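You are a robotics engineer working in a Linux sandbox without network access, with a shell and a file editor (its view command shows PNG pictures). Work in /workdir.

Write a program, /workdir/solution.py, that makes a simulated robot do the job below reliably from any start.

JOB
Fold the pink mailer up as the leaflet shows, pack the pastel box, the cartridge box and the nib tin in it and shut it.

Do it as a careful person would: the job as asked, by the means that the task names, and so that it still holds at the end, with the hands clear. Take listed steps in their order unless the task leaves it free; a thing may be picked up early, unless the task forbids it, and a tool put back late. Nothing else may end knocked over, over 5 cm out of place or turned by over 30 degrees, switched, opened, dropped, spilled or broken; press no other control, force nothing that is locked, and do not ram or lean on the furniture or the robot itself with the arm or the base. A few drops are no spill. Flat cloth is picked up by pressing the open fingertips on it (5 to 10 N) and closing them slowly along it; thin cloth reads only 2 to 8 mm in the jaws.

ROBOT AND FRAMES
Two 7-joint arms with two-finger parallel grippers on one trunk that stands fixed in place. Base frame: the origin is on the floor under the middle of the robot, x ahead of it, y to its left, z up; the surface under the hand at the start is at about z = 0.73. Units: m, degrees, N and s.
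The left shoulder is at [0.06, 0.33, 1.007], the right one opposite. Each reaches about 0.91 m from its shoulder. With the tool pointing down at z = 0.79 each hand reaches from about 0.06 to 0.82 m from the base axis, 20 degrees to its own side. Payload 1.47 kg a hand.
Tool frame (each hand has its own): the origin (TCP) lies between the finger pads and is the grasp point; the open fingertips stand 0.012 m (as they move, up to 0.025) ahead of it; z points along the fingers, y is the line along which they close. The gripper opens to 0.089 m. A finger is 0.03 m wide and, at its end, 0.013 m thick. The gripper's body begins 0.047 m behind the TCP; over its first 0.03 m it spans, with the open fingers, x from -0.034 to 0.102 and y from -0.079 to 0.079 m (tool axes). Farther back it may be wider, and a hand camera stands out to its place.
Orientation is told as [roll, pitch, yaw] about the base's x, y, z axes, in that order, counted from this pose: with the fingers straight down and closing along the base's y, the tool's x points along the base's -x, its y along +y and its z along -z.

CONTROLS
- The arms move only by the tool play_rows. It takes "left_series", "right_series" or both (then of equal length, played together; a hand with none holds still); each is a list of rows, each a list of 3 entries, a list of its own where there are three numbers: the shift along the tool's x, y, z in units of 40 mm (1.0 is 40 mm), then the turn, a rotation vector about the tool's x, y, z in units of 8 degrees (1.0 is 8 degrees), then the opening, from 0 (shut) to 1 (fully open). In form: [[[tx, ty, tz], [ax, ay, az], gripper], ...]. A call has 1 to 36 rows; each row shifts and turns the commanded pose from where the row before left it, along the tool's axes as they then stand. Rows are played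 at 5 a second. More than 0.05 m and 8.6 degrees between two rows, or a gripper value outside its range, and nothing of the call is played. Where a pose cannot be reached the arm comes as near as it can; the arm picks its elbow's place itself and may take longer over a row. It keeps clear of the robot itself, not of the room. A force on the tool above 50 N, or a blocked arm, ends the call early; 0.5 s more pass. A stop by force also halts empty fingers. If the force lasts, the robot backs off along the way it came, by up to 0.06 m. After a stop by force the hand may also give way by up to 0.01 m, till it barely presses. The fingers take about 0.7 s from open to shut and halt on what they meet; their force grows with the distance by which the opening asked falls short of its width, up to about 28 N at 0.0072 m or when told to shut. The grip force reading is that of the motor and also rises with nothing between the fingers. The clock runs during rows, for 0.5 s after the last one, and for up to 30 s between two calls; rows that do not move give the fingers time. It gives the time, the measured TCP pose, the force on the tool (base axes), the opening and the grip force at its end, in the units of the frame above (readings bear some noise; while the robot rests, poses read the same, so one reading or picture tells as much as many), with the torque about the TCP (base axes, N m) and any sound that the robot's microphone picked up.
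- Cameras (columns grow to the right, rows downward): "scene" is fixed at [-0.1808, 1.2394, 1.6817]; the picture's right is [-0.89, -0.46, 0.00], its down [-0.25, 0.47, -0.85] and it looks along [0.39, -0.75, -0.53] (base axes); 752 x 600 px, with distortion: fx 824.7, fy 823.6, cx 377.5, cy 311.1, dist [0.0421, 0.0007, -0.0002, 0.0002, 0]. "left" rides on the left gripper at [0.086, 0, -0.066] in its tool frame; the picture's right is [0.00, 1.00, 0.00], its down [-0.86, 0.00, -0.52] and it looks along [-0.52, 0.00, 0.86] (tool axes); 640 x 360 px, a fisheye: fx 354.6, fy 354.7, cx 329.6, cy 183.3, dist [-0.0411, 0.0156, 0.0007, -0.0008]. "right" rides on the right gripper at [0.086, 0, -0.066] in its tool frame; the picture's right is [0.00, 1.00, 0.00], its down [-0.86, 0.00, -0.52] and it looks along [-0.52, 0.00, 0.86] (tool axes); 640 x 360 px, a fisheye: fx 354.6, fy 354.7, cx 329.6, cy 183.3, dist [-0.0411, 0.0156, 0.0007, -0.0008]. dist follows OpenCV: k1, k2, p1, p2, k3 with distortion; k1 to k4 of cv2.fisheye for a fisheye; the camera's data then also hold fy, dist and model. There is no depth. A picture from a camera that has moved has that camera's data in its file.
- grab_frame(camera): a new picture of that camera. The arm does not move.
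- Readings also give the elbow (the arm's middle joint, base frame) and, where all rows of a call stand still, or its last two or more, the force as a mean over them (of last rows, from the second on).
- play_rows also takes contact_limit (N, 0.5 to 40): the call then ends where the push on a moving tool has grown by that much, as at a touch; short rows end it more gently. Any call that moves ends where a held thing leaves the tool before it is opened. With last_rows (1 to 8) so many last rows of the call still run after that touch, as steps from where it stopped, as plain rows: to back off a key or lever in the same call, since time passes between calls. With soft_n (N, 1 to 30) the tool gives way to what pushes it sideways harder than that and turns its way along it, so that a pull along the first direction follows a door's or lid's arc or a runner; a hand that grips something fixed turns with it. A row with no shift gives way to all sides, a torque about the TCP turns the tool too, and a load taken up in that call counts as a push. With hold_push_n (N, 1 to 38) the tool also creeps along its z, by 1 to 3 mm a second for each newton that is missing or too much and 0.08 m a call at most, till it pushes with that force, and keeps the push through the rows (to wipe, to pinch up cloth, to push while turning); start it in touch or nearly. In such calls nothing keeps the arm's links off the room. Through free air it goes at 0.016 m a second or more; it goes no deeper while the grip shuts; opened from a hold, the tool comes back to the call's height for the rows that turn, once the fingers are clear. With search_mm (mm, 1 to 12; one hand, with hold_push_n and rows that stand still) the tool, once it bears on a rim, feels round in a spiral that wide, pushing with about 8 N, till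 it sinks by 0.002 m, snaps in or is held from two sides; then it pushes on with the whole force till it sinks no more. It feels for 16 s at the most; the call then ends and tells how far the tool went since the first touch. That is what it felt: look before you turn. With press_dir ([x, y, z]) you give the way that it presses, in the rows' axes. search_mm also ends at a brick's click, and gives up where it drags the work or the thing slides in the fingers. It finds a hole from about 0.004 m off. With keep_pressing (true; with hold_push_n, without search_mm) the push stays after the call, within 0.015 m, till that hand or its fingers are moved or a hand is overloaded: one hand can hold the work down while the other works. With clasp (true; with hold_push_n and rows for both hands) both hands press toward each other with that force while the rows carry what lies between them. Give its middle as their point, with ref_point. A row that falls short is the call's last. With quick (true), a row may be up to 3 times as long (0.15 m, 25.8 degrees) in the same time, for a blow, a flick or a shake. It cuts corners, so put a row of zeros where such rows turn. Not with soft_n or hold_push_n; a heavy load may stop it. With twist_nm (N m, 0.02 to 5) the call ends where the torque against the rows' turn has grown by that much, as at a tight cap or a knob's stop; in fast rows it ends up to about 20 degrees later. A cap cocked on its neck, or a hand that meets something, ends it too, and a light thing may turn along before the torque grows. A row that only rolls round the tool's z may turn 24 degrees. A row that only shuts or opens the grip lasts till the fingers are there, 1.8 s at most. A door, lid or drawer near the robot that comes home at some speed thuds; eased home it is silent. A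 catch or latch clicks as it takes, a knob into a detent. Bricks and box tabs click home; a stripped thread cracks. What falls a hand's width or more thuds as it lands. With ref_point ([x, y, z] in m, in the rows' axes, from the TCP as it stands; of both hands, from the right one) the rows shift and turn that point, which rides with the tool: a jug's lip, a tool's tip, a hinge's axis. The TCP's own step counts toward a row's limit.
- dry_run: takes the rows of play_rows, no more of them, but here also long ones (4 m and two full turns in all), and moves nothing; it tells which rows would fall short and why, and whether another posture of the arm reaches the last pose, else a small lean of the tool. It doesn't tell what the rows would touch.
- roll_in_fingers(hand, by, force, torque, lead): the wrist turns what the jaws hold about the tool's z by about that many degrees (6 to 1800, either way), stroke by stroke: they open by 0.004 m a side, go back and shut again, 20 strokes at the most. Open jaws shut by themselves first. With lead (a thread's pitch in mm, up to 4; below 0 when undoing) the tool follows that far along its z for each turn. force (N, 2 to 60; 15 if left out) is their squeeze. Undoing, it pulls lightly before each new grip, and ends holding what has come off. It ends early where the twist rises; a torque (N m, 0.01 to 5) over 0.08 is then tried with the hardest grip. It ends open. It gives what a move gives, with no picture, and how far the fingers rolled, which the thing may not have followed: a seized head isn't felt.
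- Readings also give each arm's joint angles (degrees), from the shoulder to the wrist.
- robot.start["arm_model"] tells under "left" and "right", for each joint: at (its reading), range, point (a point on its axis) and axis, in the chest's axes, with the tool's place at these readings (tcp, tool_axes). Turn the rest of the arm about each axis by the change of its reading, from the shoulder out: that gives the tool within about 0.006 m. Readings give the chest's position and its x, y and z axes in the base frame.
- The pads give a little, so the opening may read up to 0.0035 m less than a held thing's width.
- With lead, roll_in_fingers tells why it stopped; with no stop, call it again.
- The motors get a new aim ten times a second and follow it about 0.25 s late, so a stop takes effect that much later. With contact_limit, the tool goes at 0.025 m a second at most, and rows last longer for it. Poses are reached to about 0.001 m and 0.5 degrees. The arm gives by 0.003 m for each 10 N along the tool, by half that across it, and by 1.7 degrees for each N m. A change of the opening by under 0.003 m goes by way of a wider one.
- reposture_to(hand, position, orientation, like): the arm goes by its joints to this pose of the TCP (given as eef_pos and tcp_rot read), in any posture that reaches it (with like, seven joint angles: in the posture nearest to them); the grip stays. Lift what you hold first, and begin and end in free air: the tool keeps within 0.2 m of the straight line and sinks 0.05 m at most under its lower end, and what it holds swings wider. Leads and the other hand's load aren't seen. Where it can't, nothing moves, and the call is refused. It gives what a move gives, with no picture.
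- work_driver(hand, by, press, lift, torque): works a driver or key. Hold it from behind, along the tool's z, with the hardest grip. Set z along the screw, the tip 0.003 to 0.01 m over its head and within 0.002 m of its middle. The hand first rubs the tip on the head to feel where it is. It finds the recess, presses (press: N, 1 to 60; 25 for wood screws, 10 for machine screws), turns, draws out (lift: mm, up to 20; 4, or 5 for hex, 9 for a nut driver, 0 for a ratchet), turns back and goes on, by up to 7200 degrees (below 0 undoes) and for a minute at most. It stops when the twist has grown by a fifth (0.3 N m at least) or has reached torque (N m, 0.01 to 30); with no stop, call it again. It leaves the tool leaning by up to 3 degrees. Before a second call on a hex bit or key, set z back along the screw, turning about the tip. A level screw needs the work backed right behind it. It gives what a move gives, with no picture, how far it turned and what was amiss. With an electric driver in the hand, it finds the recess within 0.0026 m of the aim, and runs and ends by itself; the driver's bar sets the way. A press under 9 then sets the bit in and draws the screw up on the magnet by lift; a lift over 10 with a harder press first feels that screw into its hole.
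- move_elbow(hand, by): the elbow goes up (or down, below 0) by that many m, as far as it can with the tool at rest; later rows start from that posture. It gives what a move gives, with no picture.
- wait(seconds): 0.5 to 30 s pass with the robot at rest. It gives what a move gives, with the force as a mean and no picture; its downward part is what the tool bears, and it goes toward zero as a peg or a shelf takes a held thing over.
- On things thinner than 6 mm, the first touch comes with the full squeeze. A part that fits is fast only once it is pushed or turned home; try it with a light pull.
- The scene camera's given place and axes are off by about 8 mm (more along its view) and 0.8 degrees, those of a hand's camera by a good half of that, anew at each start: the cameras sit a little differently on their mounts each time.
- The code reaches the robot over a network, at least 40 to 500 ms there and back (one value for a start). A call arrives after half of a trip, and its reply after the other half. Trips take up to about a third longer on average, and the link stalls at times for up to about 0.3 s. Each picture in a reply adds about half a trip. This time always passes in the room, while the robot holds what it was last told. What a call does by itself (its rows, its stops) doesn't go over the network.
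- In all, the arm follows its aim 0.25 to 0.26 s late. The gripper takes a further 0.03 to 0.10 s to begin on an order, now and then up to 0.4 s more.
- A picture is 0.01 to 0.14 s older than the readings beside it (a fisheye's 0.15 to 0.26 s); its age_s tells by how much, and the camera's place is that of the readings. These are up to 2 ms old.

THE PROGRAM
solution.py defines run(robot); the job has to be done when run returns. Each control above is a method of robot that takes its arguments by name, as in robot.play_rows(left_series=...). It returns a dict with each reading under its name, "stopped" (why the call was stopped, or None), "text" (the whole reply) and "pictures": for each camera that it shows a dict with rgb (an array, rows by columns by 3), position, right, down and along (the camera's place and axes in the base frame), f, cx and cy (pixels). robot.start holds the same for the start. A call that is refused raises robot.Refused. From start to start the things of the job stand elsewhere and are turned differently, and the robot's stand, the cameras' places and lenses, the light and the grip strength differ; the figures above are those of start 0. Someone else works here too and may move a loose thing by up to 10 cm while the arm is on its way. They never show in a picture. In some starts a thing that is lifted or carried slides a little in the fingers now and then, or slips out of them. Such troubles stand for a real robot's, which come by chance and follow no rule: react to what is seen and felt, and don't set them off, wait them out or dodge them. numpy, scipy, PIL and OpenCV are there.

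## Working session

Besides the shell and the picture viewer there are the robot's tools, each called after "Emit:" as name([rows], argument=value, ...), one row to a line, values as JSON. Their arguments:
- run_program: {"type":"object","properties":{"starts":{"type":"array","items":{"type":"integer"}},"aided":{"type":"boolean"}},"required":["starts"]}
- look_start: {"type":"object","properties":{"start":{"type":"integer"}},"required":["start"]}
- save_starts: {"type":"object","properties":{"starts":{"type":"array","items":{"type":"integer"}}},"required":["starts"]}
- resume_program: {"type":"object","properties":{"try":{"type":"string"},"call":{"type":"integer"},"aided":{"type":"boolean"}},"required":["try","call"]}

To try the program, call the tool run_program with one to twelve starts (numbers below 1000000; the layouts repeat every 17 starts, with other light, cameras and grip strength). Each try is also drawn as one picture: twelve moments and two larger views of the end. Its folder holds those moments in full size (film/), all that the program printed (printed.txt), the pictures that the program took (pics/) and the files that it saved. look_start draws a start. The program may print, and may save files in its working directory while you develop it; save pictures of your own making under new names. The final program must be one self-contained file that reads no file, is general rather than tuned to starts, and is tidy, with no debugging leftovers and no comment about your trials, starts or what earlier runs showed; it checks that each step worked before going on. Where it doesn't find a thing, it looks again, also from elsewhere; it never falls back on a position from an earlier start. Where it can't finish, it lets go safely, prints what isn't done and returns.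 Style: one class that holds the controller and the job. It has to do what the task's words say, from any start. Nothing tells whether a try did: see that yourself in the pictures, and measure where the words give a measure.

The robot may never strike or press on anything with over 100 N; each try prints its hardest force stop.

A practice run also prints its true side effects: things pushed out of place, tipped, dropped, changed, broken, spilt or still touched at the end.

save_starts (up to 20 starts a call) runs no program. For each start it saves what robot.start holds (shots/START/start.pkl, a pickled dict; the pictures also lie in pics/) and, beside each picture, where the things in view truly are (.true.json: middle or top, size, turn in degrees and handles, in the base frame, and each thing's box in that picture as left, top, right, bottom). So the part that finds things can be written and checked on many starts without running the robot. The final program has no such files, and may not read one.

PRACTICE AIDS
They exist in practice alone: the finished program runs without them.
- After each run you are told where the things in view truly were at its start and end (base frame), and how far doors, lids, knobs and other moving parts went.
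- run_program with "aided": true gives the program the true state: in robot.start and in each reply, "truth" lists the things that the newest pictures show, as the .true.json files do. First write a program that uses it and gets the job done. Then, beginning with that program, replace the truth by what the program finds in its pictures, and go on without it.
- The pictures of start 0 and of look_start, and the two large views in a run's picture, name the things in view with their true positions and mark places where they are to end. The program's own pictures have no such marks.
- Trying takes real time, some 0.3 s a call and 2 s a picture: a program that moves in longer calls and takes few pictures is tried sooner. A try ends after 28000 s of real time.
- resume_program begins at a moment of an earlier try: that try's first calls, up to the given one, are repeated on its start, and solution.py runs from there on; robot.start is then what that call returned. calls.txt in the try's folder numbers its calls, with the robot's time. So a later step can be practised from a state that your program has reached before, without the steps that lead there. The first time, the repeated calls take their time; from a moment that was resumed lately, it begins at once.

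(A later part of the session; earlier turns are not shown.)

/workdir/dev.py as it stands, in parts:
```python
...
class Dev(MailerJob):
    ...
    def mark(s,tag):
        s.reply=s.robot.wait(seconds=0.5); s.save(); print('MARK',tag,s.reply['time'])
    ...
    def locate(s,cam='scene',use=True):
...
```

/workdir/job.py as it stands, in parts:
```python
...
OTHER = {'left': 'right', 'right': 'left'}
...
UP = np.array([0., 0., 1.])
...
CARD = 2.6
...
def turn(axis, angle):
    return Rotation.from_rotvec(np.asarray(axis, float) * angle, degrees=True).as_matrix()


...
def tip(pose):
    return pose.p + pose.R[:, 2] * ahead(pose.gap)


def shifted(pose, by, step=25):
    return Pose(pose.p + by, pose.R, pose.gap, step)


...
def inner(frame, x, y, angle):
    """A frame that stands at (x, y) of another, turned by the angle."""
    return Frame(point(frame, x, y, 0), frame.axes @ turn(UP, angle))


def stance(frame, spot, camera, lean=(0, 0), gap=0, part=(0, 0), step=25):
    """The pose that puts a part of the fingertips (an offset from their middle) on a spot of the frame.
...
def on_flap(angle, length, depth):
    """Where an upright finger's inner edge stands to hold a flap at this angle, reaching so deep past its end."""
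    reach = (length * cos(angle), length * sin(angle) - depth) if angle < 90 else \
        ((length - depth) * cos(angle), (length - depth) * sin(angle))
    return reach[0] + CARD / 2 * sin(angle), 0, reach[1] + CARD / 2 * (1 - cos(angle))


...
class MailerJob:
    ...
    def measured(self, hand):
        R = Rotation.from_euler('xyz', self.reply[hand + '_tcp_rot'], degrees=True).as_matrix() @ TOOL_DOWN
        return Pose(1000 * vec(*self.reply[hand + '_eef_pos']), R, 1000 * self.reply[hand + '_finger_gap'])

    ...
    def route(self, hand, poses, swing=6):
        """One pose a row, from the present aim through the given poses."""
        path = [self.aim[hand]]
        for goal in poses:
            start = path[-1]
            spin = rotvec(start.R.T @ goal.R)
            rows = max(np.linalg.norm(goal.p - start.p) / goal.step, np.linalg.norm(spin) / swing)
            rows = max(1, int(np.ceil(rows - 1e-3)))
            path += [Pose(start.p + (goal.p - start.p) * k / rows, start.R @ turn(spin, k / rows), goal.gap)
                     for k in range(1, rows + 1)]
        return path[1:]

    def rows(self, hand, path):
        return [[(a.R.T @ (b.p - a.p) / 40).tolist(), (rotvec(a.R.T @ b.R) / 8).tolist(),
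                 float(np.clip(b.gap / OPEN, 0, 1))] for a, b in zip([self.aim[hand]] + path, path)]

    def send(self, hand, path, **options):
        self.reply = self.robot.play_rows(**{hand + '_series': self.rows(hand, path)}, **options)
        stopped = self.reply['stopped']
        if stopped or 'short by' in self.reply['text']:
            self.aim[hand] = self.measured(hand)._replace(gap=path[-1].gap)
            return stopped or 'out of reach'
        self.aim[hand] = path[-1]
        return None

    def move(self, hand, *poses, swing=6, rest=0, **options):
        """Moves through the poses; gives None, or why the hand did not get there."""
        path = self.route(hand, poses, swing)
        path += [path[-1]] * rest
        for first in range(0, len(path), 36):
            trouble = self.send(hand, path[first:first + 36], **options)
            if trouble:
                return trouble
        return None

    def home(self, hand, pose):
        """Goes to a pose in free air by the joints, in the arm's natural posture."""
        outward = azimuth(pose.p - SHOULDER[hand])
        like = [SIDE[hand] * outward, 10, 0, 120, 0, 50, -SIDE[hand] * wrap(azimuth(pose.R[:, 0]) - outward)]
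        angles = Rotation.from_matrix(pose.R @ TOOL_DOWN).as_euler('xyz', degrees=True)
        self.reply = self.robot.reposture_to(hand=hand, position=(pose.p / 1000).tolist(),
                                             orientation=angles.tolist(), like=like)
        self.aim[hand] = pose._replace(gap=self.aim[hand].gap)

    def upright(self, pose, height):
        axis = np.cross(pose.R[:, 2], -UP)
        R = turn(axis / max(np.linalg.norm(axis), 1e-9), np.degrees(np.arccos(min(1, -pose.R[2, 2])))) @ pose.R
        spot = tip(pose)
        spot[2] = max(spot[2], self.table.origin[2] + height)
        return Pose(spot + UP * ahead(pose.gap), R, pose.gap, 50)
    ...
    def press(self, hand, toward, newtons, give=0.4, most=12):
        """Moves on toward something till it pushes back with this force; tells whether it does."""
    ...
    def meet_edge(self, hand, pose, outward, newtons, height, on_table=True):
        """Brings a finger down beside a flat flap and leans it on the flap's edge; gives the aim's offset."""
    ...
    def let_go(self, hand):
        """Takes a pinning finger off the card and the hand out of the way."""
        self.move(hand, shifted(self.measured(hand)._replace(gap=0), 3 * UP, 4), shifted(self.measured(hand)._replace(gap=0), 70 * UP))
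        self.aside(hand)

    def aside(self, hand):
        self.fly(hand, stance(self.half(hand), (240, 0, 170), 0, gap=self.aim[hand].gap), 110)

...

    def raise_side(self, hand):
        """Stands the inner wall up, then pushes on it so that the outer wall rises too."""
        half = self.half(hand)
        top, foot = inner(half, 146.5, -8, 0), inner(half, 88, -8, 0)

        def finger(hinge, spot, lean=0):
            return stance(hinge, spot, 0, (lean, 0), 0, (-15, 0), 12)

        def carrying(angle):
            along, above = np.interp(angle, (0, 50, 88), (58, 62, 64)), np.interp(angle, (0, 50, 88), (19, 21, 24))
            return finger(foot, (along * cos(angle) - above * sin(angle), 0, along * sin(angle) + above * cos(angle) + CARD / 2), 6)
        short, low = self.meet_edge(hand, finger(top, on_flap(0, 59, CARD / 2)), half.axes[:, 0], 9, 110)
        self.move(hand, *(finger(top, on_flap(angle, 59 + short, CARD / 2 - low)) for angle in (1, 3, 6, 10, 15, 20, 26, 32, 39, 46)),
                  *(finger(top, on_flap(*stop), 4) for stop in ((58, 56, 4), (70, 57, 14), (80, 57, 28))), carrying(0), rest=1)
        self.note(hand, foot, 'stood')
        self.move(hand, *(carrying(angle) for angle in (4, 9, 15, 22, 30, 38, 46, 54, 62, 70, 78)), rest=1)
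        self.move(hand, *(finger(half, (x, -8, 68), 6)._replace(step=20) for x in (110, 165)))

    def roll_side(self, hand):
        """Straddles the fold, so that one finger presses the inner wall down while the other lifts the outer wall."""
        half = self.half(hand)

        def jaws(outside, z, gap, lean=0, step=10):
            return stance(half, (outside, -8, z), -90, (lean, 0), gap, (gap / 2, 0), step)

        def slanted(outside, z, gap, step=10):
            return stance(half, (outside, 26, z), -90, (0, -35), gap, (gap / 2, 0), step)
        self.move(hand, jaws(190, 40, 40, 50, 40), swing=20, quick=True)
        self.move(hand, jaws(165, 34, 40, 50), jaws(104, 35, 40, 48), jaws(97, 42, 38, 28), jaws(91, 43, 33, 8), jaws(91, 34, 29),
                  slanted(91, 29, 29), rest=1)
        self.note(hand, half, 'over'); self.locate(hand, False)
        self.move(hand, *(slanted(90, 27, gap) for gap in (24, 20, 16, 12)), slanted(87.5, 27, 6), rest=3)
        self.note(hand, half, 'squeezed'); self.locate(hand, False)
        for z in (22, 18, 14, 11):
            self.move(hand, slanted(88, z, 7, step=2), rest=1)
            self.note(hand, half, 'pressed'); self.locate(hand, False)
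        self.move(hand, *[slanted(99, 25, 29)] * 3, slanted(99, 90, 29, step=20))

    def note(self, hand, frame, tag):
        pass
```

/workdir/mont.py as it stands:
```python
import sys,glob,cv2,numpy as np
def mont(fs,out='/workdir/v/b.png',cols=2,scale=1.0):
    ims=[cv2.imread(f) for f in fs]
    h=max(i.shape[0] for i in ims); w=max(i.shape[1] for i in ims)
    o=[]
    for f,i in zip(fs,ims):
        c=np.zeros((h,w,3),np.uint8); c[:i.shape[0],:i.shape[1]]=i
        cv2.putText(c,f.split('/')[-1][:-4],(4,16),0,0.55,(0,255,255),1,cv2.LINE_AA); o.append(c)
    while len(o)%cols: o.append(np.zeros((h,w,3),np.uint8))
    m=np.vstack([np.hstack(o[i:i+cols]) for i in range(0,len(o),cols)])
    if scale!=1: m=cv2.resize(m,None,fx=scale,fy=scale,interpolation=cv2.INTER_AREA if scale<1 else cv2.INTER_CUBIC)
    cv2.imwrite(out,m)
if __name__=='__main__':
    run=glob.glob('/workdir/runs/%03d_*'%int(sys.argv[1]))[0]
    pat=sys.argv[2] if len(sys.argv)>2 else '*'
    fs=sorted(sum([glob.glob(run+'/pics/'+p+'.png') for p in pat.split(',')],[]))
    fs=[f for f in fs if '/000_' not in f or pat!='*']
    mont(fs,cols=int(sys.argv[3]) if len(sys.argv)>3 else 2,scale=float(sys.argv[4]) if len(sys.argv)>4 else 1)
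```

Emit:
resume_program(try="057_start0", call=107, aided=true)

```text
start 0: the program ran to its end; ended at 319 s after 31 calls; force stops 0; side effects: none; picture: runs/062_start0/film.png
truly, at the start (base frame, m): pink mailer middle [0.336, -0.126, 0.731], turned -103.0 degrees; pastel box middle [0.499, 0.161, 0.739], turned -111.0 degrees; pink mailer inside top [0.34, -0.126, 0.733], turned -103.0 degrees; cartridge box middle [0.599, 0.105, 0.738], turned -114.0 degrees; nib tin middle [0.302, 0.188, 0.738], turned -58.0 degrees; pink mailer tuck flap middle [0.553, -0.175, 0.731], turned to -0.0 degrees (shut 90.0, open 0.0); pink mailer lid middle [0.484, -0.159, 0.731], turned to -0.0 degrees (shut 90.0, open 0.0); pink mailer right lid wing middle [0.463, -0.254, 0.731], turned to 0.0 degrees (shut 90.0, open 0.0); pink mailer left lid wing middle [0.506, -0.065, 0.731], turned to 0.0 degrees (shut 90.0, open 0.0); pink mailer back wall middle [0.411, -0.143, 0.731], turned to -0.0 degrees (shut 90.0, open 0.0); mailer leaflet middle [0.752, -0.064, 0.863], turned -92.0 degrees; pink mailer right back ear middle [0.386, -0.246, 0.731], turned to 0.0 degrees (shut 90.0, open 0.0); pink mailer left back ear middle [0.433, -0.039, 0.731], turned to 0.0 degrees (shut 90.0, open 0.0); teal art marker cap middle [0.42, 0.289, 0.74], turned 82.0 degrees; yellow art marker cap middle [0.328, 0.286, 0.74], turned 102.0 degrees; pink mailer right outer wall middle [0.31, -0.239, 0.731], turned to -0.0 degrees (shut 90.0, open 0.0)
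truly, at the end (base frame, m): pink mailer middle [0.402, -0.027, 0.731], turned -86.0 degrees; pastel box middle [0.521, 0.301, 0.739], turned -90.0 degrees; pink mailer inside top [0.406, -0.027, 0.733], turned -86.0 degrees; cartridge box middle [0.59, 0.299, 0.738], turned -90.0 degrees; nib tin middle [0.56, 0.201, 0.738], turned -90.0 degrees; pink mailer right lid wing middle [0.475, -0.119, 0.833], turned to 1.1 degrees (shut 90.0, open 0.0); pink mailer left lid wing middle [0.463, 0.074, 0.833], turned to -1.2 degrees (shut 90.0, open 0.0); pink mailer right wall top middle [0.41, -0.15, 0.778], turned to 34.0 degrees (shut 90.0, open 0.0); pink mailer right inner wall middle [0.409, -0.125, 0.791], turned to 73.6 degrees (shut 90.0, open 0.0); pink mailer left inner wall middle [0.39, 0.149, 0.732], turned to 0.1 degrees (shut 90.0, open 0.0); teal art marker cap middle [0.42, 0.289, 0.74], turned 82.0 degrees; yellow art marker cap middle [0.328, 0.286, 0.74], turned 102.0 degrees; pink mailer right outer wall middle [0.409, -0.133, 0.753], turned to 51.4 degrees (shut 90.0, open 0.0); pink mailer left wall top middle [0.392, 0.119, 0.732], turned to -0.1 degrees (shut 90.0, open 0.0); pink mailer left front ear middle [0.338, 0.074, 0.757], turned to -8.5 degrees (shut 90.0, open 0.0); pink mailer right back ear middle [0.441, -0.111, 0.761], turned to 85.5 degrees (shut 90.0, open 0.0)
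truly, parts that move: pink mailer tuck flap turns from 90 (shut) to 0 (open) degrees: -0 at the start, -0 to 0.1 on the way, 0.1 at the end; pink mailer lid turns from 90 (shut) to 0 (open) degrees: -0 at the start, -0 to 0.2 on the way, 0 at the end; pink mailer right lid wing turns from 90 (shut) to 0 (open) degrees: 0 at the start, 0 to 1.1 on the way, 1.1 at the end; pink mailer left lid wing turns from 90 (shut) to 0 (open) degrees: 0 at the start, -1.2 to 0 on the way, -1.2 at the end; pink mailer back wall turns from 90 (shut) to 0 (open) degrees: -0 at the start, -0 to 81.6 on the way, 79.9 at the end; pink mailer right back ear turns from 90 (shut) to 0 (open) degrees: 0 at the start, 0 to 90 on the way, 85.5 at the end; pink mailer left back ear turns from 90 (shut) to 0 (open) degrees: 0 at the start, -9 to 0 on the way, -9 at the end; pink mailer right outer wall turns from 90 (shut) to 0 (open) degrees: -0 at the start, -0 to 90.5 on the way, 51.4 at the end
restored 1.0
   at [388. -25.] -89.8 tilt 0 t=260 bw=82 fw=82 lbe=-9 lfe=-8 rbe=86 rfe=91
   preload r tip [  0.1   1.  -23.1] err [2.7 1.3 1.2] gap 0.0/22 F [ 9.8 -0.7  4.3]
   stood r tip [73.2  1.4 18.6] err [ 0.1  1.4 -0.1] gap 0.0/22 F [4.1 0.3 1.3]
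   at [388.2 -24.6] -89.7 tilt 0 t=281 bw=82 fw=82 lbe=-9 lfe=-8 rfe=91 riw=51 row=28
MARK raised 282.8
  ! right 292.1 stopped in row 22 (right hand): the held thing left the tool; the commanded pose is now the measured one
   over r tip [75.  -7.7 37.4] err [0. 0. 0.] gap 30.1/2 F [ 0.8  0.2 -0.7]
   at [389.  -24.4] -89.3 tilt 0 t=292 bw=81 fw=82 lbe=-9 lfe=-8 rbe=89 rfe=89 riw=130 row=89 rwt=7
   squeezed r tip [83.6 25.  28.9] err [-0.7 -1.1  2.2] gap 11.5/15 F [ 0.3 -2.4  3.3]
   at [403.  -24.2] -85.7 tilt 0 t=297 bw=80 fw=82 lbe=-9 lfe=-8 rbe=90 rfe=90 riw=122 row=90 rwt=55
   pressed r tip [84.2 25.3 28. ] err [ 0.  -0.9  6. ] gap 11.3/11 F [ 2.9 -6.2 14.7]
   at [403.  -24.2] -85.7 tilt 0 t=299 bw=80 fw=82 lbe=-9 lfe=-8 rbe=90 rfe=90 riw=120 row=90 rwt=60
   pressed r tip [83.9 26.4 24.7] err [-0.4  0.1  6.7] gap 11.3/12 F [ 1.1 -2.3 15.8]
   at [403.  -24.2] -85.7 tilt 0 t=301 bw=80 fw=82 lbe=-9 lfe=-8 rbe=90 rfe=90 riw=119 row=90 rwt=61
   pressed r tip [83.9 27.3 22. ] err [-0.3  0.9  7.9] gap 11.3/12 F [ 0.3 -1.8 16.1]
   at [403.  -24.2] -85.7 tilt 0 t=303 bw=80 fw=82 lbe=-9 lfe=-8 rbe=90 rfe=90 riw=119 row=90 rwt=61
   pressed r tip [84.  27.5 18.9] err [-0.2  1.1  7.8] gap 11.3/11 F [-0.  -1.1 14.4]
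   at [403.  -24.2] -85.7 tilt 0 t=305 bw=80 fw=81 lbe=-9 lfe=-8 rbe=90 rfe=90 riw=118 row=90 rwt=61
   at [402.  -27.2] -86.0 tilt 0 t=308 bw=80 fw=80 lbe=-9 lfe=-8 rbe=86 rfe=88 riw=74 row=52 rwt=34
   at [402.  -27.1] -86.0 tilt 0 t=317 lfe=-8 rbe=86 riw=74 row=51 rwt=34 (bw~80)
MARK right done 318.6
```

```bash
cd /workdir && grep '^r' runs/062_start0/log.txt | tail -11 | sed 's/q=\[[^]]*\]//; s/el=\[[^]]*\]//' | cut -c1-150; python mont.py 62 '*right*' 3 0.72; grep wait runs/062_start0/calls.txt
```

```text
r t=279.1 aim=[ 380.3 -121.   820.9] err=[1.8 0.9 0.8] F=[ 0.5 -0.9  0.4] gap=0.0   | [381.9  32.3 760.9] [-2.2  1.3 25.1] 
r t=280.9 aim=[ 380.6 -207.5  820.7] err=[ 1.5 -0.8  0.1] F=[ 0.3 -1.1  0.3] gap=0.0   | [381.9  32.3 760.9] [-0.6  2.1 25.9] 
r t=284.7 aim=[ 380.6 -220.6  800.8] err=[0.1 1.5 0.4] F=[-0.2 -1.   0.1] gap=39.9   | [381.9  32.3 760.9] [-2.1  3.2 26.8] 
r t=292.1 aim=[ 380.4 -100.5  792.2] err=[0. 0. 0.] F=[ 0.2 -0.8 -0.7] gap=30.1   | [382.2  32.2 761.6] [-1.7  1.7  5.5] stopped in row 22 (right hand
r t=297.1 aim=[ 400.  -109.5  777.3] err=[-1.1  0.7  2.2] F=[-2.4 -0.3  3.3] gap=11.5   | [383.5  32.9 761.6] [2.1 0.5 2. ] 
r t=299.4 aim=[ 400.  -109.5  772.4] err=[-0.9 -0.   6. ] F=[-6.2 -2.9 14.7] gap=11.3   | [383.4  33.  761.5] [4.4 0.  2.1] 
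r t=301.3 aim=[ 400.  -109.5  768.4] err=[0.1 0.4 6.7] F=[-2.3 -1.1 15.8] gap=11.3   | [383.4  33.  761.5] [ 3.5 -0.9  1. ] 
r t=303.3 aim=[ 400.  -109.5  764.4] err=[0.9 0.3 7.9] F=[-1.8 -0.3 16.1] gap=11.3   | [383.3  33.  761.5] [4.5 0.3 2. ] 
r t=305.3 aim=[ 400.  -109.5  761.4] err=[1.1 0.2 7.8] F=[-1.1  0.  14.4] gap=11.3   | [383.2  33.  761.5] [2.8 0.9 1.7] 
r t=308.2 aim=[ 400.  -109.5  840.4] err=[-0.2 -2.2  0.6] F=[0.1 1.  0.5] gap=29.2   | [381.8  32.1 761.2] [-0.3 -0.5  2.2] 
r t=311.6 aim=[ 418.6 -266.6  924.9] err=[2.3 0.4 1.3] F=[-0.3 -0.5 -0. ] gap=29.2   | [382.   32.4 761.2] [-0.8  0.5  2.7] 
33 90.3 s wait
58 147.6 s wait
87 214.7 s wait
107 260.3 s wait
118 282.8 s wait
138 318.6 s wait
```

View /workdir/v/b.png

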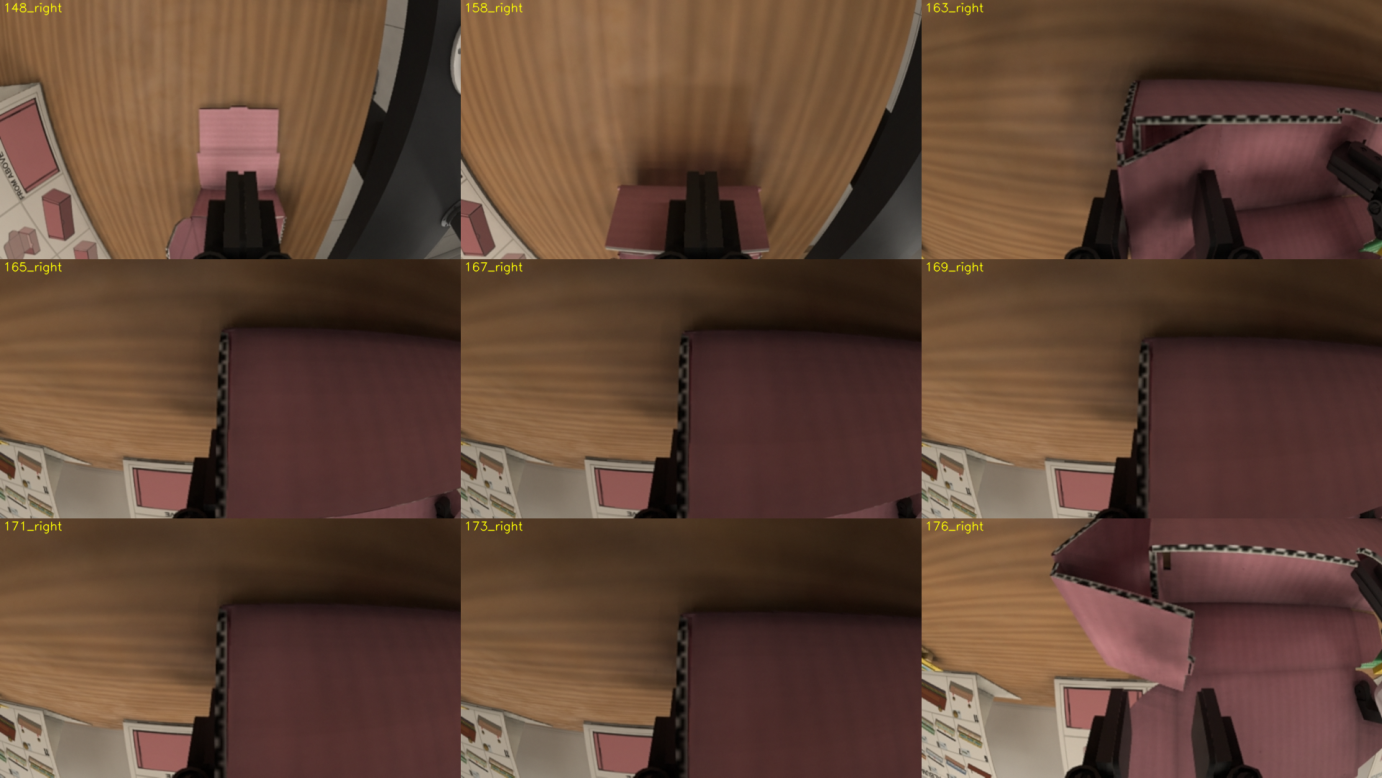

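```bash
cd /workdir && python - <<'E'
s=open('job.py').read()
a=s.index('    def send(self'); b=s.index('    def home(')
s=s[:a]+'''    def send(self, hand, path, **options):
        """Plays the rows; gives why they ended early, if they did."""
        self.reply = self.robot.play_rows(**{hand + '_series': self.rows(hand, path)}, **options)
        stopped = self.reply['stopped']
        if stopped:
            self.aim[OTHER[hand]] = self.measured(OTHER[hand])._replace(gap=self.aim[OTHER[hand]].gap)
        if stopped or 'short by' in self.reply['text']:
            self.aim[hand] = self.measured(hand)._replace(gap=path[-1].gap)
            return stopped or 'out of reach'
        self.aim[hand] = path[-1]
        return None

    def move(self, hand, *poses, swing=6, rest=0, **options):
        """Moves through the poses; gives None, or why the hand did not get there.

        Card that slides off a finger ends a call and slackens both hands, so then both take up their aims again.
        """
        path = self.route(hand, poses, swing)
        path += [path[-1]] * rest
        for _ in range(12):
            holding = self.aim[OTHER[hand]]
            trouble = self.send(hand, path[:36], **options)
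            row = re.search(r'row (\\d+).*left the tool', self.reply['text'])
            if row:
                self.send(OTHER[hand], self.route(OTHER[hand], [holding._replace(step=5)]))
                path = self.route(hand, path[min(int(row[1]), len(path)) - 1:], swing)
            elif trouble or len(path) <= 36:
                return trouble
            else:
                path = path[36:]
        return 'stopped again and again'

'''+s[b:]
s=s.replace("start.R @ turn(spin, k / rows), goal.gap)\n","start.R @ turn(spin, k / rows), goal.gap, goal.step)\n")
s=s.replace("""        for z in (22, 18, 14, 11):
            self.move(hand, slanted(88, z, 7, step=2), rest=1)
""","""        self.move(hand, slanted(90, 27, 11), slanted(90, 27, 11))
        for z in (20, 16, 12, 9):
            self.move(hand, slanted(89.5, z, 10.5, step=2), rest=1)
""").replace("slanted(89.5, z, 10.5","slanted(90, z, 11")
open('job.py','w').write(s)
E
cat > solution.py <<'E'
import sys; sys.path.insert(0,'/workdir')
from dev import *
def run(robot):
    s=Dev(robot); h='right'
    s.roll_side(h); s.locate(h); s.aside(h)
    s.let_go('left'); s.locate(); s.mark('right done')
E
```

```text
(no output)
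```

Emit:
resume_program(try="062_start0", call=118, aided=true)

```text
start 0: the program ran to its end; ended at 320 s after 21 calls; force stops 0; side effects: none; picture: runs/063_start0/film.png
truly, at the start (base frame, m): pink mailer middle [0.336, -0.126, 0.731], turned -103.0 degrees; pastel box middle [0.499, 0.161, 0.739], turned -111.0 degrees; pink mailer inside top [0.34, -0.126, 0.733], turned -103.0 degrees; cartridge box middle [0.599, 0.105, 0.738], turned -114.0 degrees; nib tin middle [0.302, 0.188, 0.738], turned -58.0 degrees; pink mailer tuck flap middle [0.553, -0.175, 0.731], turned to -0.0 degrees (shut 90.0, open 0.0); pink mailer lid middle [0.484, -0.159, 0.731], turned to -0.0 degrees (shut 90.0, open 0.0); pink mailer right lid wing middle [0.463, -0.254, 0.731], turned to 0.0 degrees (shut 90.0, open 0.0); pink mailer left lid wing middle [0.506, -0.065, 0.731], turned to 0.0 degrees (shut 90.0, open 0.0); pink mailer back wall middle [0.411, -0.143, 0.731], turned to -0.0 degrees (shut 90.0, open 0.0); mailer leaflet middle [0.752, -0.064, 0.863], turned -92.0 degrees; pink mailer right back ear middle [0.386, -0.246, 0.731], turned to 0.0 degrees (shut 90.0, open 0.0); pink mailer left back ear middle [0.433, -0.039, 0.731], turned to 0.0 degrees (shut 90.0, open 0.0); teal art marker cap middle [0.42, 0.289, 0.74], turned 82.0 degrees; yellow art marker cap middle [0.328, 0.286, 0.74], turned 102.0 degrees; pink mailer right outer wall middle [0.31, -0.239, 0.731], turned to -0.0 degrees (shut 90.0, open 0.0)
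truly, at the end (base frame, m): pink mailer middle [0.388, -0.024, 0.731], turned -89.0 degrees; pastel box middle [0.521, 0.301, 0.739], turned -90.0 degrees; pink mailer inside top [0.392, -0.024, 0.733], turned -89.0 degrees; cartridge box middle [0.59, 0.299, 0.738], turned -90.0 degrees; nib tin middle [0.56, 0.201, 0.738], turned -90.0 degrees; pink mailer right inner wall middle [0.39, -0.175, 0.77], turned to 72.9 degrees (shut 90.0, open 0.0); pink mailer left lid wing middle [0.456, 0.073, 0.832], turned to -1.2 degrees (shut 90.0, open 0.0); pink mailer right lid wing middle [0.457, -0.121, 0.832], turned to 1.1 degrees (shut 90.0, open 0.0); pink mailer left inner wall middle [0.387, 0.152, 0.732], turned to 0.1 degrees (shut 90.0, open 0.0); teal art marker cap middle [0.42, 0.289, 0.74], turned 82.0 degrees; pink mailer right wall top middle [0.39, -0.17, 0.743], turned to 1.3 degrees (shut 90.0, open 0.0); yellow art marker cap middle [0.328, 0.286, 0.74], turned 102.0 degrees; pink mailer left wall top middle [0.387, 0.122, 0.732], turned to -0.2 degrees (shut 90.0, open 0.0); pink mailer left front ear middle [0.332, 0.081, 0.757], turned to -8.5 degrees (shut 90.0, open 0.0); pink mailer left back ear middle [0.444, 0.082, 0.756], turned to -9.0 degrees (shut 90.0, open 0.0); pink mailer right outer wall middle [0.39, -0.14, 0.737], turned to 11.3 degrees (shut 90.0, open 0.0)
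truly, parts that move: pink mailer tuck flap turns from 90 (shut) to 0 (open) degrees: -0 at the start, -0 to 0.1 on the way, 0.1 at the end; pink mailer lid turns from 90 (shut) to 0 (open) degrees: -0 at the start, -0 to 0.2 on the way, 0.2 at the end; pink mailer right lid wing turns from 90 (shut) to 0 (open) degrees: 0 at the start, 0 to 1.1 on the way, 1.1 at the end; pink mailer left lid wing turns from 90 (shut) to 0 (open) degrees: 0 at the start, -1.2 to 0 on the way, -1.2 at the end; pink mailer back wall turns from 90 (shut) to 0 (open) degrees: -0 at the start, -0 to 81.6 on the way, 79.2 at the end; pink mailer right back ear turns from 90 (shut) to 0 (open) degrees: 0 at the start, 0 to 90.1 on the way, 85.5 at the end; pink mailer left back ear turns from 90 (shut) to 0 (open) degrees: 0 at the start, -9 to 0 on the way, -9 at the end; pink mailer right outer wall turns from 90 (shut) to 0 (open) degrees: -0 at the start, -0 to 24.2 on the way, 11.3 at the end
restored 0.7
   over r tip [75.7 26.  29.9] err [-0.8 -0.   0.8] gap 28.9/0 F [-0.4 -0.5  0.9]
   at [389.  -24.6] -89.3 tilt 0 t=293 bw=80 fw=82 lbe=-9 lfe=-8 rbe=86 rfe=91 riw=73 row=16
   squeezed r tip [83.4 26.6 27.5] err [-1.1  0.5  0.5] gap 5.2/0 F [ 0.2 -0.2  0. ]
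   at [389.  -24.6] -89.3 tilt 0 t=297 bw=79 fw=82 lbe=-9 lfe=-8 rbe=90 rfe=91 riw=73 row=16
   pressed r tip [83.3 26.8 19. ] err [-1.2  0.9 -0.9] gap 11.0/0 F [0.4 0.7 1. ]
   at [389.  -24.6] -89.3 tilt 0 t=301 bw=79 fw=82 lbe=-9 lfe=-8 rbe=86 rfe=91 riw=73 row=16
   pressed r tip [83.4 27.  15.9] err [-1.1  1.1 -0. ] gap 11.0/0 F [-0.3  0.   0.2]
   at [389.  -24.6] -89.3 tilt 0 t=303 bw=79 fw=82 lbe=-9 lfe=-8 rbe=86 rfe=91 riw=73 row=16
   pressed r tip [84.  26.6 12.6] err [-0.6  0.6  0.7] gap 11.0/0 F [-1.   1.2  2.2]
   at [389.  -24.6] -89.3 tilt 0 t=305 bw=79 fw=82 lbe=-9 lfe=-8 rbe=86 rfe=91 riw=73 row=8
   pressed r tip [84.4 26.8 11.8] err [-0.2  0.8  2.8] gap 11.0/0 F [-0.3  0.7  4.9]
   at [389.  -24.8] -89.3 tilt 0 t=307 bw=79 fw=82 lbe=-9 lfe=-8 rbe=86 rfe=91 riw=73 row=4
   at [389.  -24.7] -89.2 tilt 0 t=310 bw=79 fw=82 lbe=-9 lfe=-8 rbe=86 rfe=91 riw=73
   at [387.8 -24.5] -89.1 tilt 0 t=318 lbe=-9 lfe=-8 riw=73 row=11 (bw~79)
MARK right done 320.3
```

```bash
cd /workdir && python - <<'E'
s=open('job.py').read()
a=s.index('    def raise_side(self'); b=s.index('    def note(')
s=s[:a]+'''    def raise_side(self, hand):
        """Stands the inner wall up, buckles the strip between the walls and lifts the outer wall by it."""
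        half = self.half(hand)
        top, foot, inward = inner(half, 146.5, -5, 0), inner(half, 88, -5, 0), -half.axes[:, 0]

        def finger(hinge, spot, lean=0, step=12):
            return stance(hinge, spot, 0, (lean, 0), 0, (-15, 0), step)
        short, low = self.meet_edge(hand, finger(top, on_flap(0, 59, CARD / 2)), -inward, 9, 110)
        self.move(hand, *(finger(top, on_flap(angle, 59 + short, CARD / 2 - low)) for angle in (1, 3, 6, 10, 15, 20, 26, 32, 39, 46)),
                  *(finger(top, on_flap(*stop)) for stop in ((58, 56, 4), (70, 57, 14), (80, 57, 30))),
                  finger(foot, (66, 0, 8)), finger(foot, (66, 0, low + 1), step=2.5), finger(foot, (55, 0, low + 1), step=3), rest=1)
        self.note(hand, foot, 'stood'); self.locate(hand, False)
        self.press(hand, inward, 24, 0.45, 7)
        self.note(hand, foot, 'pressed'); self.locate(hand, False)
        pressed = self.aim[hand]
        self.move(hand, shifted(pressed, 4 * UP, 1.4), shifted(pressed, 6 * UP + 2 * inward, 1.4), rest=1)
        self.note(hand, foot, 'lifted'); self.locate(hand, False)
        self.move(hand, finger(foot, (52, 0, low), step=2), rest=1)
        self.press(hand, inward, 9, 0.45, 6)
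        self.note(hand, foot, 'bitten'); self.locate(hand, False)
        reach = (foot.origin - tip(self.aim[hand])) @ inward - 15
        self.move(hand, *(finger(foot, on_flap(angle, reach, CARD / 2 - low)) for angle in (1, 3, 6, 10, 15, 20, 26, 32, 39, 46)),
                  *(finger(foot, on_flap(*stop)) for stop in ((56, 55, 4), (66, 56, 7), (76, 56, 10))), rest=1)
        self.note(hand, foot, 'up'); self.locate(hand, False)
        self.move(hand, finger(half, (165, -5, 42), step=20))

    def roll_side(self, hand):
        """Straddles the fold, so that one finger presses the inner wall down while the other lifts the outer wall."""
        half = self.half(hand)

        def jaws(outside, z, gap, lean=0, step=10):
            return stance(half, (outside, -4, z), -90, (lean, 0), gap, (gap / 2, 0), step)
        self.move(hand, jaws(190, 40, 40, 50, 40), swing=20, quick=True)
        self.move(hand, jaws(165, 34, 40, 50), jaws(104, 35, 40, 48), jaws(97, 42, 38, 28), jaws(91, 43, 33, 8), jaws(91, 17, 29), rest=1)
        self.note(hand, half, 'over'); self.locate(hand, False)
        self.move(hand, *(jaws(90, 15, gap) for gap in (24, 20, 16, 12)), jaws(86, 15, 3), rest=3)
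        self.note(hand, half, 'squeezed'); self.locate(hand, False)
        self.move(hand, *[jaws(99, 17, 29)] * 3, jaws(99, 90, 29, step=20))

'''+s[b:]
open('job.py','w').write(s)
E
cat > solution.py <<'E'
import sys; sys.path.insert(0,'/workdir')
from dev import *
def run(robot):
    s=Dev(robot); h='right'; s.locate(h)
    s.move('left',shifted(s.aim['left'],-3*UP,2),rest=1)
    s.raise_side(h); s.locate(h); s.mark('raised')
    s.roll_side(h); s.locate(h); s.aside(h)
    s.let_go('left'); s.locate(); s.mark('right done')
E
```

```text
(no output)
```

Emit:
resume_program(try="057_start0", call=107, aided=true)

```text
start 0: the program ran to its end; ended at 324 s after 34 calls; force stops 0; side effects: none; picture: runs/064_start0/film.png
truly, at the start (base frame, m): pink mailer middle [0.336, -0.126, 0.731], turned -103.0 degrees; pastel box middle [0.499, 0.161, 0.739], turned -111.0 degrees; pink mailer inside top [0.34, -0.126, 0.733], turned -103.0 degrees; cartridge box middle [0.599, 0.105, 0.738], turned -114.0 degrees; nib tin middle [0.302, 0.188, 0.738], turned -58.0 degrees; pink mailer tuck flap middle [0.553, -0.175, 0.731], turned to -0.0 degrees (shut 90.0, open 0.0); pink mailer lid middle [0.484, -0.159, 0.731], turned to -0.0 degrees (shut 90.0, open 0.0); pink mailer right lid wing middle [0.463, -0.254, 0.731], turned to 0.0 degrees (shut 90.0, open 0.0); pink mailer left lid wing middle [0.506, -0.065, 0.731], turned to 0.0 degrees (shut 90.0, open 0.0); pink mailer back wall middle [0.411, -0.143, 0.731], turned to -0.0 degrees (shut 90.0, open 0.0); mailer leaflet middle [0.752, -0.064, 0.863], turned -92.0 degrees; pink mailer right back ear middle [0.386, -0.246, 0.731], turned to 0.0 degrees (shut 90.0, open 0.0);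 pink mailer left back ear middle [0.433, -0.039, 0.731], turned to 0.0 degrees (shut 90.0, open 0.0); teal art marker cap middle [0.42, 0.289, 0.74], turned 82.0 degrees; yellow art marker cap middle [0.328, 0.286, 0.74], turned 102.0 degrees; pink mailer right outer wall middle [0.31, -0.239, 0.731], turned to -0.0 degrees (shut 90.0, open 0.0)
truly, at the end (base frame, m): pink mailer middle [0.388, -0.023, 0.731], turned -90.0 degrees; pastel box middle [0.521, 0.301, 0.739], turned -90.0 degrees; pink mailer inside top [0.392, -0.023, 0.733], turned -90.0 degrees; cartridge box middle [0.59, 0.299, 0.738], turned -90.0 degrees; nib tin middle [0.56, 0.201, 0.738], turned -90.0 degrees; pink mailer left lid wing middle [0.454, 0.073, 0.833], turned to -1.2 degrees (shut 90.0, open 0.0); pink mailer right lid wing middle [0.453, -0.12, 0.833], turned to 1.1 degrees (shut 90.0, open 0.0); pink mailer right wall top middle [0.388, -0.147, 0.778], turned to 28.1 degrees (shut 90.0, open 0.0); pink mailer right inner wall middle [0.388, -0.124, 0.794], turned to 72.4 degrees (shut 90.0, open 0.0); pink mailer left inner wall middle [0.389, 0.154, 0.732], turned to 0.1 degrees (shut 90.0, open 0.0); teal art marker cap middle [0.42, 0.289, 0.74], turned 82.0 degrees; yellow art marker cap middle [0.328, 0.286, 0.74], turned 102.0 degrees; pink mailer left wall top middle [0.389, 0.124, 0.732], turned to -0.2 degrees (shut 90.0, open 0.0); pink mailer left back ear middle [0.445, 0.082, 0.757], turned to -9.0 degrees (shut 90.0, open 0.0); pink mailer left front ear middle [0.333, 0.083, 0.757], turned to -8.5 degrees (shut 90.0, open 0.0); pink mailer right outer wall middle [0.388, -0.129, 0.753], turned to 51.1 degrees (shut 90.0, open 0.0)
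truly, parts that move: pink mailer tuck flap turns from 90 (shut) to 0 (open) degrees: -0 at the start, -0 to 0.1 on the way, 0.1 at the end; pink mailer lid turns from 90 (shut) to 0 (open) degrees: -0 at the start, -0 to 0.2 on the way, 0.1 at the end; pink mailer right lid wing turns from 90 (shut) to 0 (open) degrees: 0 at the start, 0 to 1.1 on the way, 1.1 at the end; pink mailer left lid wing turns from 90 (shut) to 0 (open) degrees: 0 at the start, -1.2 to 0 on the way, -1.2 at the end; pink mailer back wall turns from 90 (shut) to 0 (open) degrees: -0 at the start, -0 to 81.6 on the way, 80.9 at the end; pink mailer right back ear turns from 90 (shut) to 0 (open) degrees: 0 at the start, 0 to 90 on the way, 85.5 at the end; pink mailer left back ear turns from 90 (shut) to 0 (open) degrees: 0 at the start, -9 to 0 on the way, -9 at the end; pink mailer right outer wall turns from 90 (shut) to 0 (open) degrees: -0 at the start, -0 to 90.5 on the way, 51.1 at the end
restored 1.0
   at [388. -25.] -89.8 tilt 0 t=260 bw=82 fw=82 lbe=-9 lfe=-8 rbe=86 rfe=91
   preload r tip [  0.5   0.7 -23.1] err [2.5 1.  1. ] gap 0.0/22 F [ 8.8 -0.2  4. ]
   stood r tip [77.8  0.7  0.6] err [ 7.6  0.8 -0.7] gap 0.0/22 F [17.4  1.6  2.4]
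   at [388.2 -24.8] -89.8 tilt 0 t=279 bw=82 fw=82 lbe=-9 lfe=-8 rbe=86 rfe=91 riw=73 row=4 rwt=14
   pressed r tip [77.   0.3  0.8] err [ 9.7  0.4 -0.5] gap 0.0/22 F [19.6  1.1  2.2]
   at [388. -24.] -90.0 tilt 0 t=281 bw=82 fw=82 lbe=-9 lfe=-8 rbe=86 rfe=91 riw=72 row=4 rwt=15
   lifted r tip [74.7 -0.6  7.7] err [ 9.4 -0.4  0.4] gap 0.0/22 F [22.7  1.   4.8]
   at [388. -23.] -90.0 tilt 0 t=284 bw=82 fw=82 lbe=-9 lfe=-8 rbe=85 rfe=91 riw=67 row=10 rwt=17
   bitten r tip [75.4 -0.5  1.2] err [ 3.7 -0.4  0.9] gap 0.0/22 F [10.7  0.5  2.1]
   at [388.  -22.7] -90.0 tilt 0 t=289 bw=82 fw=82 lbe=-9 lfe=-8 rbe=85 rfe=91 riw=67 row=4
   up r tip [30.  -0.2 46.1] err [ 0.2 -0.1  0.8] gap 0.0/22 F [ 0.4 -0.8 -0.4]
   at [388.2 -22.8] -90.2 tilt 0 t=293 bw=82 fw=82 lbe=-9 lfe=-8 rbe=86 rfe=91 riw=39 row=74 rwt=10
   at [388.2 -22.8] -90.2 tilt 0 t=296 bw=82 fw=82 lbe=-9 lfe=-8 rbe=86 rfe=91 riw=38 row=36 rwt=8
MARK raised 297.5
   over r tip [75.  -3.3 17.4] err [-1.6  0.6  0.3] gap 29.9/3 F [2.6 0.8 2.7]
   at [388.2 -23. ] -90.2 tilt 0 t=307 bw=81 fw=82 lbe=-9 lfe=-8 rbe=90 rfe=90 riw=133 row=90 rwt=17
   squeezed r tip [85.4 -2.8 15.3] err [0.7 1.2 0.7] gap 9.4/19 F [ 2.7 -0.4  3.3]
   at [388.8 -23. ] -90.2 tilt 0 t=310 bw=81 fw=82 lbe=-9 lfe=-8 rbe=90 rfe=90 riw=121 row=90 rwt=58
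   at [388.8 -23.2] -90.2 tilt 0 t=313 bw=81 fw=82 lbe=-9 lfe=-8 rbe=86 rfe=88 riw=72 row=51 rwt=28
   at [388.  -23.5] -90.0 tilt 0 t=322 lbe=-9 lfe=-8 riw=72 row=51 rwt=28 (bw~81)
MARK right done 323.7
```

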